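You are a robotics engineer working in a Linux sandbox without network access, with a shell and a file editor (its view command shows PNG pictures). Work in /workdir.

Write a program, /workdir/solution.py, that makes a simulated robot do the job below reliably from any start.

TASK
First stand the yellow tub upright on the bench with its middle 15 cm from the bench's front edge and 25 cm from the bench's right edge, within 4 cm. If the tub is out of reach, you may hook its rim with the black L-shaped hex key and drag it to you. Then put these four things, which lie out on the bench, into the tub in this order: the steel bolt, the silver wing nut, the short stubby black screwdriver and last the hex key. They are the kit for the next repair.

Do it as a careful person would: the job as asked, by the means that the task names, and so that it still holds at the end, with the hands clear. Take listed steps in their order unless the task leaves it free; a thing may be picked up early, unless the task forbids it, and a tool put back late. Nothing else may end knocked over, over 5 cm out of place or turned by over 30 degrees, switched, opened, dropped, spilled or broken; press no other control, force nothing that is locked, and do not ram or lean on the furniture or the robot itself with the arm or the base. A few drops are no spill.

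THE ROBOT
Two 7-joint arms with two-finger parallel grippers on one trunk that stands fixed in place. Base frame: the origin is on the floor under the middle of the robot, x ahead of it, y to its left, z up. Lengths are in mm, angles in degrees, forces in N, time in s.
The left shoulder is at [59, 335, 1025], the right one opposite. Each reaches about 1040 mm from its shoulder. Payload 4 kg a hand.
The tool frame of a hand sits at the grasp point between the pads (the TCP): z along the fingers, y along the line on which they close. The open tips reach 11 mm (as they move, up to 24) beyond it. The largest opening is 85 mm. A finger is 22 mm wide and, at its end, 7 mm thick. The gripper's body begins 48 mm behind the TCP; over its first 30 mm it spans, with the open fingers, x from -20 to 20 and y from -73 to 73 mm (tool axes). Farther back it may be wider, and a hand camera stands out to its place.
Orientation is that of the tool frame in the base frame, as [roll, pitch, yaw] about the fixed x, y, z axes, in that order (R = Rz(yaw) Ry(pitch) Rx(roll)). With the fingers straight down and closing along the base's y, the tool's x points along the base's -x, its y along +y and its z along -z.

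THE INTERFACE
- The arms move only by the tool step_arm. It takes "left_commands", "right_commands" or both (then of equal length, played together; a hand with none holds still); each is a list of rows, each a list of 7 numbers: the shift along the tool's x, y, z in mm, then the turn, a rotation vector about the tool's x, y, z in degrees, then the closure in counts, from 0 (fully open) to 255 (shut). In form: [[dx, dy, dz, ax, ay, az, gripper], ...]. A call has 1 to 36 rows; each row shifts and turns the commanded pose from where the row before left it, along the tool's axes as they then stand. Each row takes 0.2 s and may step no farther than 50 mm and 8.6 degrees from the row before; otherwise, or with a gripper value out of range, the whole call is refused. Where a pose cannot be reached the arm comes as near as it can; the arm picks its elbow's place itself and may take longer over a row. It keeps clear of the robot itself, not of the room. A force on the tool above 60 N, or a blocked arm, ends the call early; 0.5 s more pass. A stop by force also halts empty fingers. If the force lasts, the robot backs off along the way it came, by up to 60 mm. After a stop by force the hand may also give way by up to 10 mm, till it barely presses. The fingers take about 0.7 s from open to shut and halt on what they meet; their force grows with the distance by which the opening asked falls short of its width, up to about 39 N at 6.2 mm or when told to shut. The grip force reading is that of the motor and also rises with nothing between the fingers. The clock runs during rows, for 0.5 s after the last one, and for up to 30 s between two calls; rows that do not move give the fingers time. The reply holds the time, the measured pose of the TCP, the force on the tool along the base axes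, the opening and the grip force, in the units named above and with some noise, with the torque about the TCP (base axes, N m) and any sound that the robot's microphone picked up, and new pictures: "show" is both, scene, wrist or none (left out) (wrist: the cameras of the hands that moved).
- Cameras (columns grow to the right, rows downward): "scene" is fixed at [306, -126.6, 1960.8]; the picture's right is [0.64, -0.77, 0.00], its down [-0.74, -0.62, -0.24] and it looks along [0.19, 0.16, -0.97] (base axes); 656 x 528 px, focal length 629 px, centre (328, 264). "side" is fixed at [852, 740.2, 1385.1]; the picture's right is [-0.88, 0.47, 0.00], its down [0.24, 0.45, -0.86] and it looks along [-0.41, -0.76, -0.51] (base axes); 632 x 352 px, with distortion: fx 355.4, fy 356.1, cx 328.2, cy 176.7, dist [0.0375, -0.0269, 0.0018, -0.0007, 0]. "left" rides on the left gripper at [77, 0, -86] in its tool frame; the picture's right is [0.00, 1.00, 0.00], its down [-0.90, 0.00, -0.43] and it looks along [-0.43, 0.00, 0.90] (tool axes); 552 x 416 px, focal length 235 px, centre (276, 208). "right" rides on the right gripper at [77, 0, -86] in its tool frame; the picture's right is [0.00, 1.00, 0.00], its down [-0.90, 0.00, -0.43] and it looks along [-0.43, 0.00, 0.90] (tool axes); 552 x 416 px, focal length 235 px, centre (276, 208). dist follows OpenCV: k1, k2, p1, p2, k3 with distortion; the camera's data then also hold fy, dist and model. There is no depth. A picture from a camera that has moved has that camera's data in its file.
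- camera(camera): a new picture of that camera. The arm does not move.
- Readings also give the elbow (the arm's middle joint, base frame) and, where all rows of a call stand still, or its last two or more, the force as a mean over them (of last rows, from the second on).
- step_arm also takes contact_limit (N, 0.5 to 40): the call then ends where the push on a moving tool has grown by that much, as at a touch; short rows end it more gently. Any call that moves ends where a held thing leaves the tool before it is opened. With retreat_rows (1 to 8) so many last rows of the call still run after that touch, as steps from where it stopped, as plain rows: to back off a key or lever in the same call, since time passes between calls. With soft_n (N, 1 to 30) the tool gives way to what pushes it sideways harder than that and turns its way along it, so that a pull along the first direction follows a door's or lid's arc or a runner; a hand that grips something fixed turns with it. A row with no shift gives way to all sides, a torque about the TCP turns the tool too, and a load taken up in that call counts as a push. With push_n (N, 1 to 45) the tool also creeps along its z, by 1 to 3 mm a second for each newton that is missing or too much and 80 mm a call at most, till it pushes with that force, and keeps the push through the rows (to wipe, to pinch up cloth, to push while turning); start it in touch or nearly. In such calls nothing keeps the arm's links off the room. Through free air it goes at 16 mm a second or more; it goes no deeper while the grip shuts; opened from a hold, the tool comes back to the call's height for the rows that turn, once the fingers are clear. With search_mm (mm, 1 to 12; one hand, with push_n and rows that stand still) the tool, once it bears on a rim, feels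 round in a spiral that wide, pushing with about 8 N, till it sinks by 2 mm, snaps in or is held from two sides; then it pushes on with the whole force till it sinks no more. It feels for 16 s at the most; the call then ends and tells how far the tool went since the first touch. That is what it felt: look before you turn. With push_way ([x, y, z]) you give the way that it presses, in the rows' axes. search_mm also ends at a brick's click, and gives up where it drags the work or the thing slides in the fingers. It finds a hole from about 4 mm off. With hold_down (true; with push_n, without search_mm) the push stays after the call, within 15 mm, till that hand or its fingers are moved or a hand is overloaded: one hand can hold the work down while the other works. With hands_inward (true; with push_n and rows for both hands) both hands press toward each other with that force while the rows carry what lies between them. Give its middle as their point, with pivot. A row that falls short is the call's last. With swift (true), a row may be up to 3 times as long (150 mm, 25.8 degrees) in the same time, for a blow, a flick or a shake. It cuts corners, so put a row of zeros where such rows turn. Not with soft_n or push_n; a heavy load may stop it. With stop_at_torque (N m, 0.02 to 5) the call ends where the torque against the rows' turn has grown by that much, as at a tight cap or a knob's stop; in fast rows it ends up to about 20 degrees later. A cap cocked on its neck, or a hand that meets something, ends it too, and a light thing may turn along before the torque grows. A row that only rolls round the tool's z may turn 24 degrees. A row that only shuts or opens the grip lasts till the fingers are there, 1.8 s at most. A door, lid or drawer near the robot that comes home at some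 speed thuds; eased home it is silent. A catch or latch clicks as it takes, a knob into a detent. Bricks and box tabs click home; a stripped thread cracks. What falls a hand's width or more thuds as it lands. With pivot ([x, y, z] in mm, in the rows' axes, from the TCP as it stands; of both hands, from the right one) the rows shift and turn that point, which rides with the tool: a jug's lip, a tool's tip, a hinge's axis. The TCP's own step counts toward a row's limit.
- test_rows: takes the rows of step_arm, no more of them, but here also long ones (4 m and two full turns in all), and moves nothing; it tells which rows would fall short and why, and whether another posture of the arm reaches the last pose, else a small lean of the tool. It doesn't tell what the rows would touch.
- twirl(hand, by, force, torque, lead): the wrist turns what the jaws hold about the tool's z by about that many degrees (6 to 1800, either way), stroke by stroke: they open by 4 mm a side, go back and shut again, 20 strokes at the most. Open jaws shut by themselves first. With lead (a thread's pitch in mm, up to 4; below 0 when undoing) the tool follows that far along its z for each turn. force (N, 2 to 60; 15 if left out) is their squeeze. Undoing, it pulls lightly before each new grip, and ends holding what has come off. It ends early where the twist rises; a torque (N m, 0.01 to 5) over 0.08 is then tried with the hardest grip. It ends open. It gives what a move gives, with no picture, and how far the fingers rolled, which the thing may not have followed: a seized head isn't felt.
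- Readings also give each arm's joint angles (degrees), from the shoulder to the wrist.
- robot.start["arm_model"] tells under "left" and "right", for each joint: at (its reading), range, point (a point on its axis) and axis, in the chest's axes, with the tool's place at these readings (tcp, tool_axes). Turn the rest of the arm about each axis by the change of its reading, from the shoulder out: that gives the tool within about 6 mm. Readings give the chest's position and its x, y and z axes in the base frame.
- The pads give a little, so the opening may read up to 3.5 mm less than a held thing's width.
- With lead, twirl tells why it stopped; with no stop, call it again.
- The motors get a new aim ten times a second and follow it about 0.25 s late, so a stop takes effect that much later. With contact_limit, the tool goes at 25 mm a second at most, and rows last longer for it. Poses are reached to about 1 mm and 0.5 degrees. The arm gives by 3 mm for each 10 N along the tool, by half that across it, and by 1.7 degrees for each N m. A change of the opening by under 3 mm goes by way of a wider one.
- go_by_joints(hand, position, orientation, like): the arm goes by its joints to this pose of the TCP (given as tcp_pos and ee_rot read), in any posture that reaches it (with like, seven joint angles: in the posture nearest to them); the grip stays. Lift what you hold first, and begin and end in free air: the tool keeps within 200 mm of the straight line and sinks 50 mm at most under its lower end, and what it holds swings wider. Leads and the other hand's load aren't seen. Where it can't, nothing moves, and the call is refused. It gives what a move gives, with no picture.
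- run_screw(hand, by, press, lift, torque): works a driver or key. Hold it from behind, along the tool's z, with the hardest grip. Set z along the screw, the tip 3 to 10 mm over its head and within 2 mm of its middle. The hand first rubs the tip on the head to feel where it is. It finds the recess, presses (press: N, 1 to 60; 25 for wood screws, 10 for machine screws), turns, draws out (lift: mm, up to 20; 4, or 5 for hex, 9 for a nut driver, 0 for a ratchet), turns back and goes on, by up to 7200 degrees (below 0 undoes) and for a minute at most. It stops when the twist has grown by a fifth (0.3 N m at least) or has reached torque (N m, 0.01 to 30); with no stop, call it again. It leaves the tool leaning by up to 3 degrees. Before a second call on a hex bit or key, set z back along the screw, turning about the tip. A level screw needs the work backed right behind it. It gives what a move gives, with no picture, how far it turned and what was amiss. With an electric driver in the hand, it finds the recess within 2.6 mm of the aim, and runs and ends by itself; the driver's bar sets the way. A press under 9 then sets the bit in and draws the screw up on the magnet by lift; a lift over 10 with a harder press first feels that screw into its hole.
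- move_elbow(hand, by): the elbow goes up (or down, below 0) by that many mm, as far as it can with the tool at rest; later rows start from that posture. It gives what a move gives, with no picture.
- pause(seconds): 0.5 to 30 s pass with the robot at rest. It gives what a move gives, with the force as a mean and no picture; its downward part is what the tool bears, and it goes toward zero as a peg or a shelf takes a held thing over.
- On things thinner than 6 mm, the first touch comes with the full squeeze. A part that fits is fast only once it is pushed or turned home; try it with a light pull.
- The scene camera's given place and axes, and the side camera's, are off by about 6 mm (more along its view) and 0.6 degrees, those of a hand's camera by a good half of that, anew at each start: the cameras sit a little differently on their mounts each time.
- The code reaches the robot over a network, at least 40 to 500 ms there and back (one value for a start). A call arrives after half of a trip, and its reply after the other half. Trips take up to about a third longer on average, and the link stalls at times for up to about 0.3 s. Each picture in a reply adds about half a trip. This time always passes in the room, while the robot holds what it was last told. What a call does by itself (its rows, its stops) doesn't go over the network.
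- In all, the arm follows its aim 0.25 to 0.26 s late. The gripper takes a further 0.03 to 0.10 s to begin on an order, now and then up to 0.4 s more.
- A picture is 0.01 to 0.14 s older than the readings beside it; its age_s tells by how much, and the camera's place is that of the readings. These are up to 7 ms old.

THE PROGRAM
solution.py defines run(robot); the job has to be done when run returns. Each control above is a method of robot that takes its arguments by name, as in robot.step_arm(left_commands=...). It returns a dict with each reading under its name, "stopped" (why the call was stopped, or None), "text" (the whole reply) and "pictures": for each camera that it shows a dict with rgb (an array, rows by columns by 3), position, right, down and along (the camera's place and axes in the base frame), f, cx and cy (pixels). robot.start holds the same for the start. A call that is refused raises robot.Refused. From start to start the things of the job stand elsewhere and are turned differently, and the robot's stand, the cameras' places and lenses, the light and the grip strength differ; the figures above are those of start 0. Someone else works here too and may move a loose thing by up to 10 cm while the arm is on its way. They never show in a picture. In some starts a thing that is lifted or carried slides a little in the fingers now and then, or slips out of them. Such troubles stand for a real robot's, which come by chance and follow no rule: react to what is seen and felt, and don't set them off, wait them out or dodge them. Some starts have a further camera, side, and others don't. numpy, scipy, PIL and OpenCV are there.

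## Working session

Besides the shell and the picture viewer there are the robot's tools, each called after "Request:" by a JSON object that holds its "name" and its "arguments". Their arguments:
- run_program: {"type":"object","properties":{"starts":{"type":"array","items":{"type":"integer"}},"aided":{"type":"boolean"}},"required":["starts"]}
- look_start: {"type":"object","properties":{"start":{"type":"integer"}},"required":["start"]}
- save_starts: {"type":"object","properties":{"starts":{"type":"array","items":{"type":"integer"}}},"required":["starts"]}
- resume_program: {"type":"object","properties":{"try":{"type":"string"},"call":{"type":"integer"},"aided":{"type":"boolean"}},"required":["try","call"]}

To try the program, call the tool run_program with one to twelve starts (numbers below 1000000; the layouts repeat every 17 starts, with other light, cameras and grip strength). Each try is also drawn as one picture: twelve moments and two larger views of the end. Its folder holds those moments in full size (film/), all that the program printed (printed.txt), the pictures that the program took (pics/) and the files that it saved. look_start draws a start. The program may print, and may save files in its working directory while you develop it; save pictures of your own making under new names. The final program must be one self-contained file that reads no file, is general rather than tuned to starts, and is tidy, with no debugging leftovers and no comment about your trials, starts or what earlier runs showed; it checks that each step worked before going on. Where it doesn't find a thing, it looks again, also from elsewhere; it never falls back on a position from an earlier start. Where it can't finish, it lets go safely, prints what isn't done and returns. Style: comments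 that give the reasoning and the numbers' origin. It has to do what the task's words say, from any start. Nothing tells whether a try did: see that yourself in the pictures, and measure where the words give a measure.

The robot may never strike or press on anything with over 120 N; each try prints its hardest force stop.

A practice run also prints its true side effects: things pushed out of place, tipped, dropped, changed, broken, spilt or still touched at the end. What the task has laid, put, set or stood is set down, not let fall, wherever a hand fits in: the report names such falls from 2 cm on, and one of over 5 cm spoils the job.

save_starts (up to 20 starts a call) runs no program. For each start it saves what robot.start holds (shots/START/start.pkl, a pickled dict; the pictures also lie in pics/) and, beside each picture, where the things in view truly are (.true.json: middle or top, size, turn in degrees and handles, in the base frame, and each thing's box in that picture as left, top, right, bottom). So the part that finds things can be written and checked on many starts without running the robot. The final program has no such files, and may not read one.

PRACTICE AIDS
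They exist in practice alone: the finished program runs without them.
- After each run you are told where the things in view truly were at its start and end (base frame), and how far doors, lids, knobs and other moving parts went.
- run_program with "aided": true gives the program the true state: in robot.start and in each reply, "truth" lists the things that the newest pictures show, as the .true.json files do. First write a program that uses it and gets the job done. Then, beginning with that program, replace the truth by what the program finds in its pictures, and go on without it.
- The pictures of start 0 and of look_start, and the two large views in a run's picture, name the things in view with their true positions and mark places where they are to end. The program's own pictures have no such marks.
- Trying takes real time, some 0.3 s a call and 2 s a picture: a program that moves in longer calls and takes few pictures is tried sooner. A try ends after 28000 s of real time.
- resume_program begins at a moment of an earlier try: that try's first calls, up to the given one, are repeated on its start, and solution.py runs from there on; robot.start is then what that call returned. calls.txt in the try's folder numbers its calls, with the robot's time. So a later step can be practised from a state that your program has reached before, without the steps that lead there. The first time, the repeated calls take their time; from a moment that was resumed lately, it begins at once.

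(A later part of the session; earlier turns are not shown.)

View /workdir/v/s118.png

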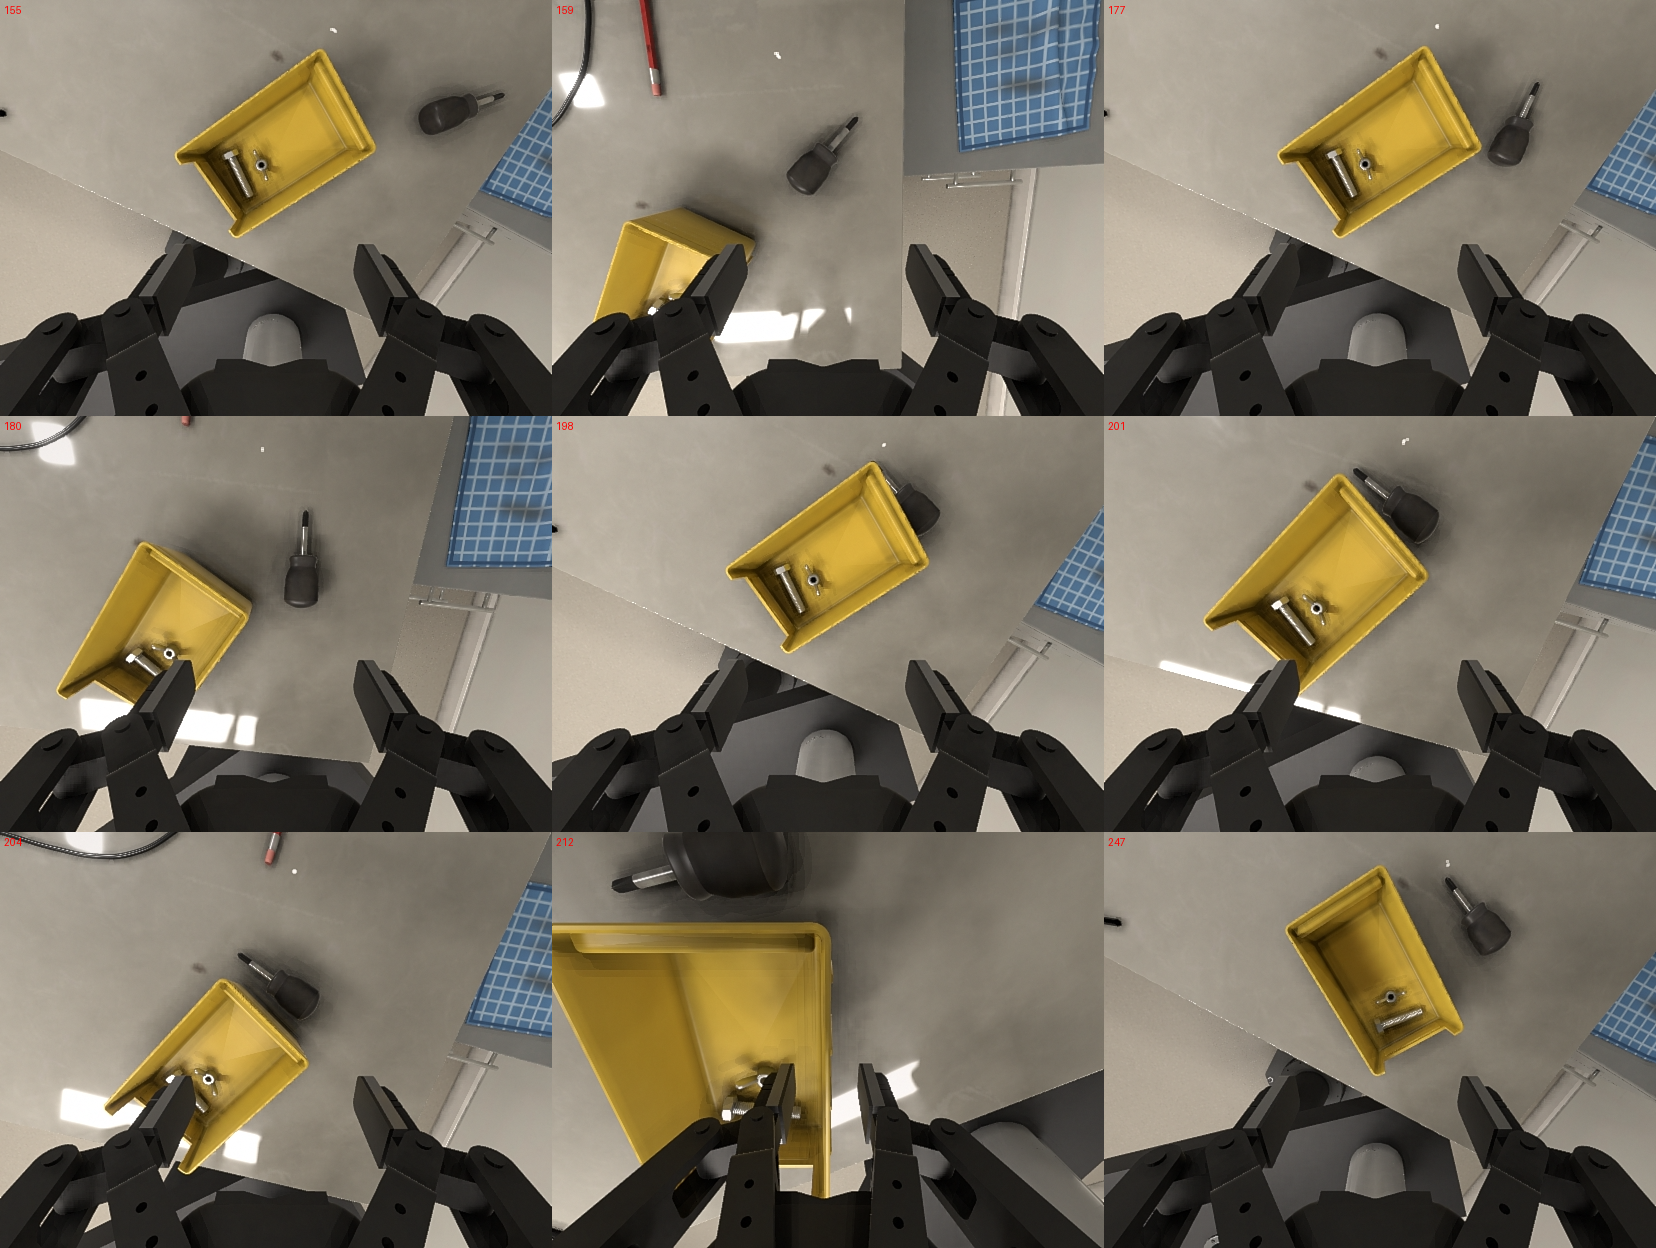

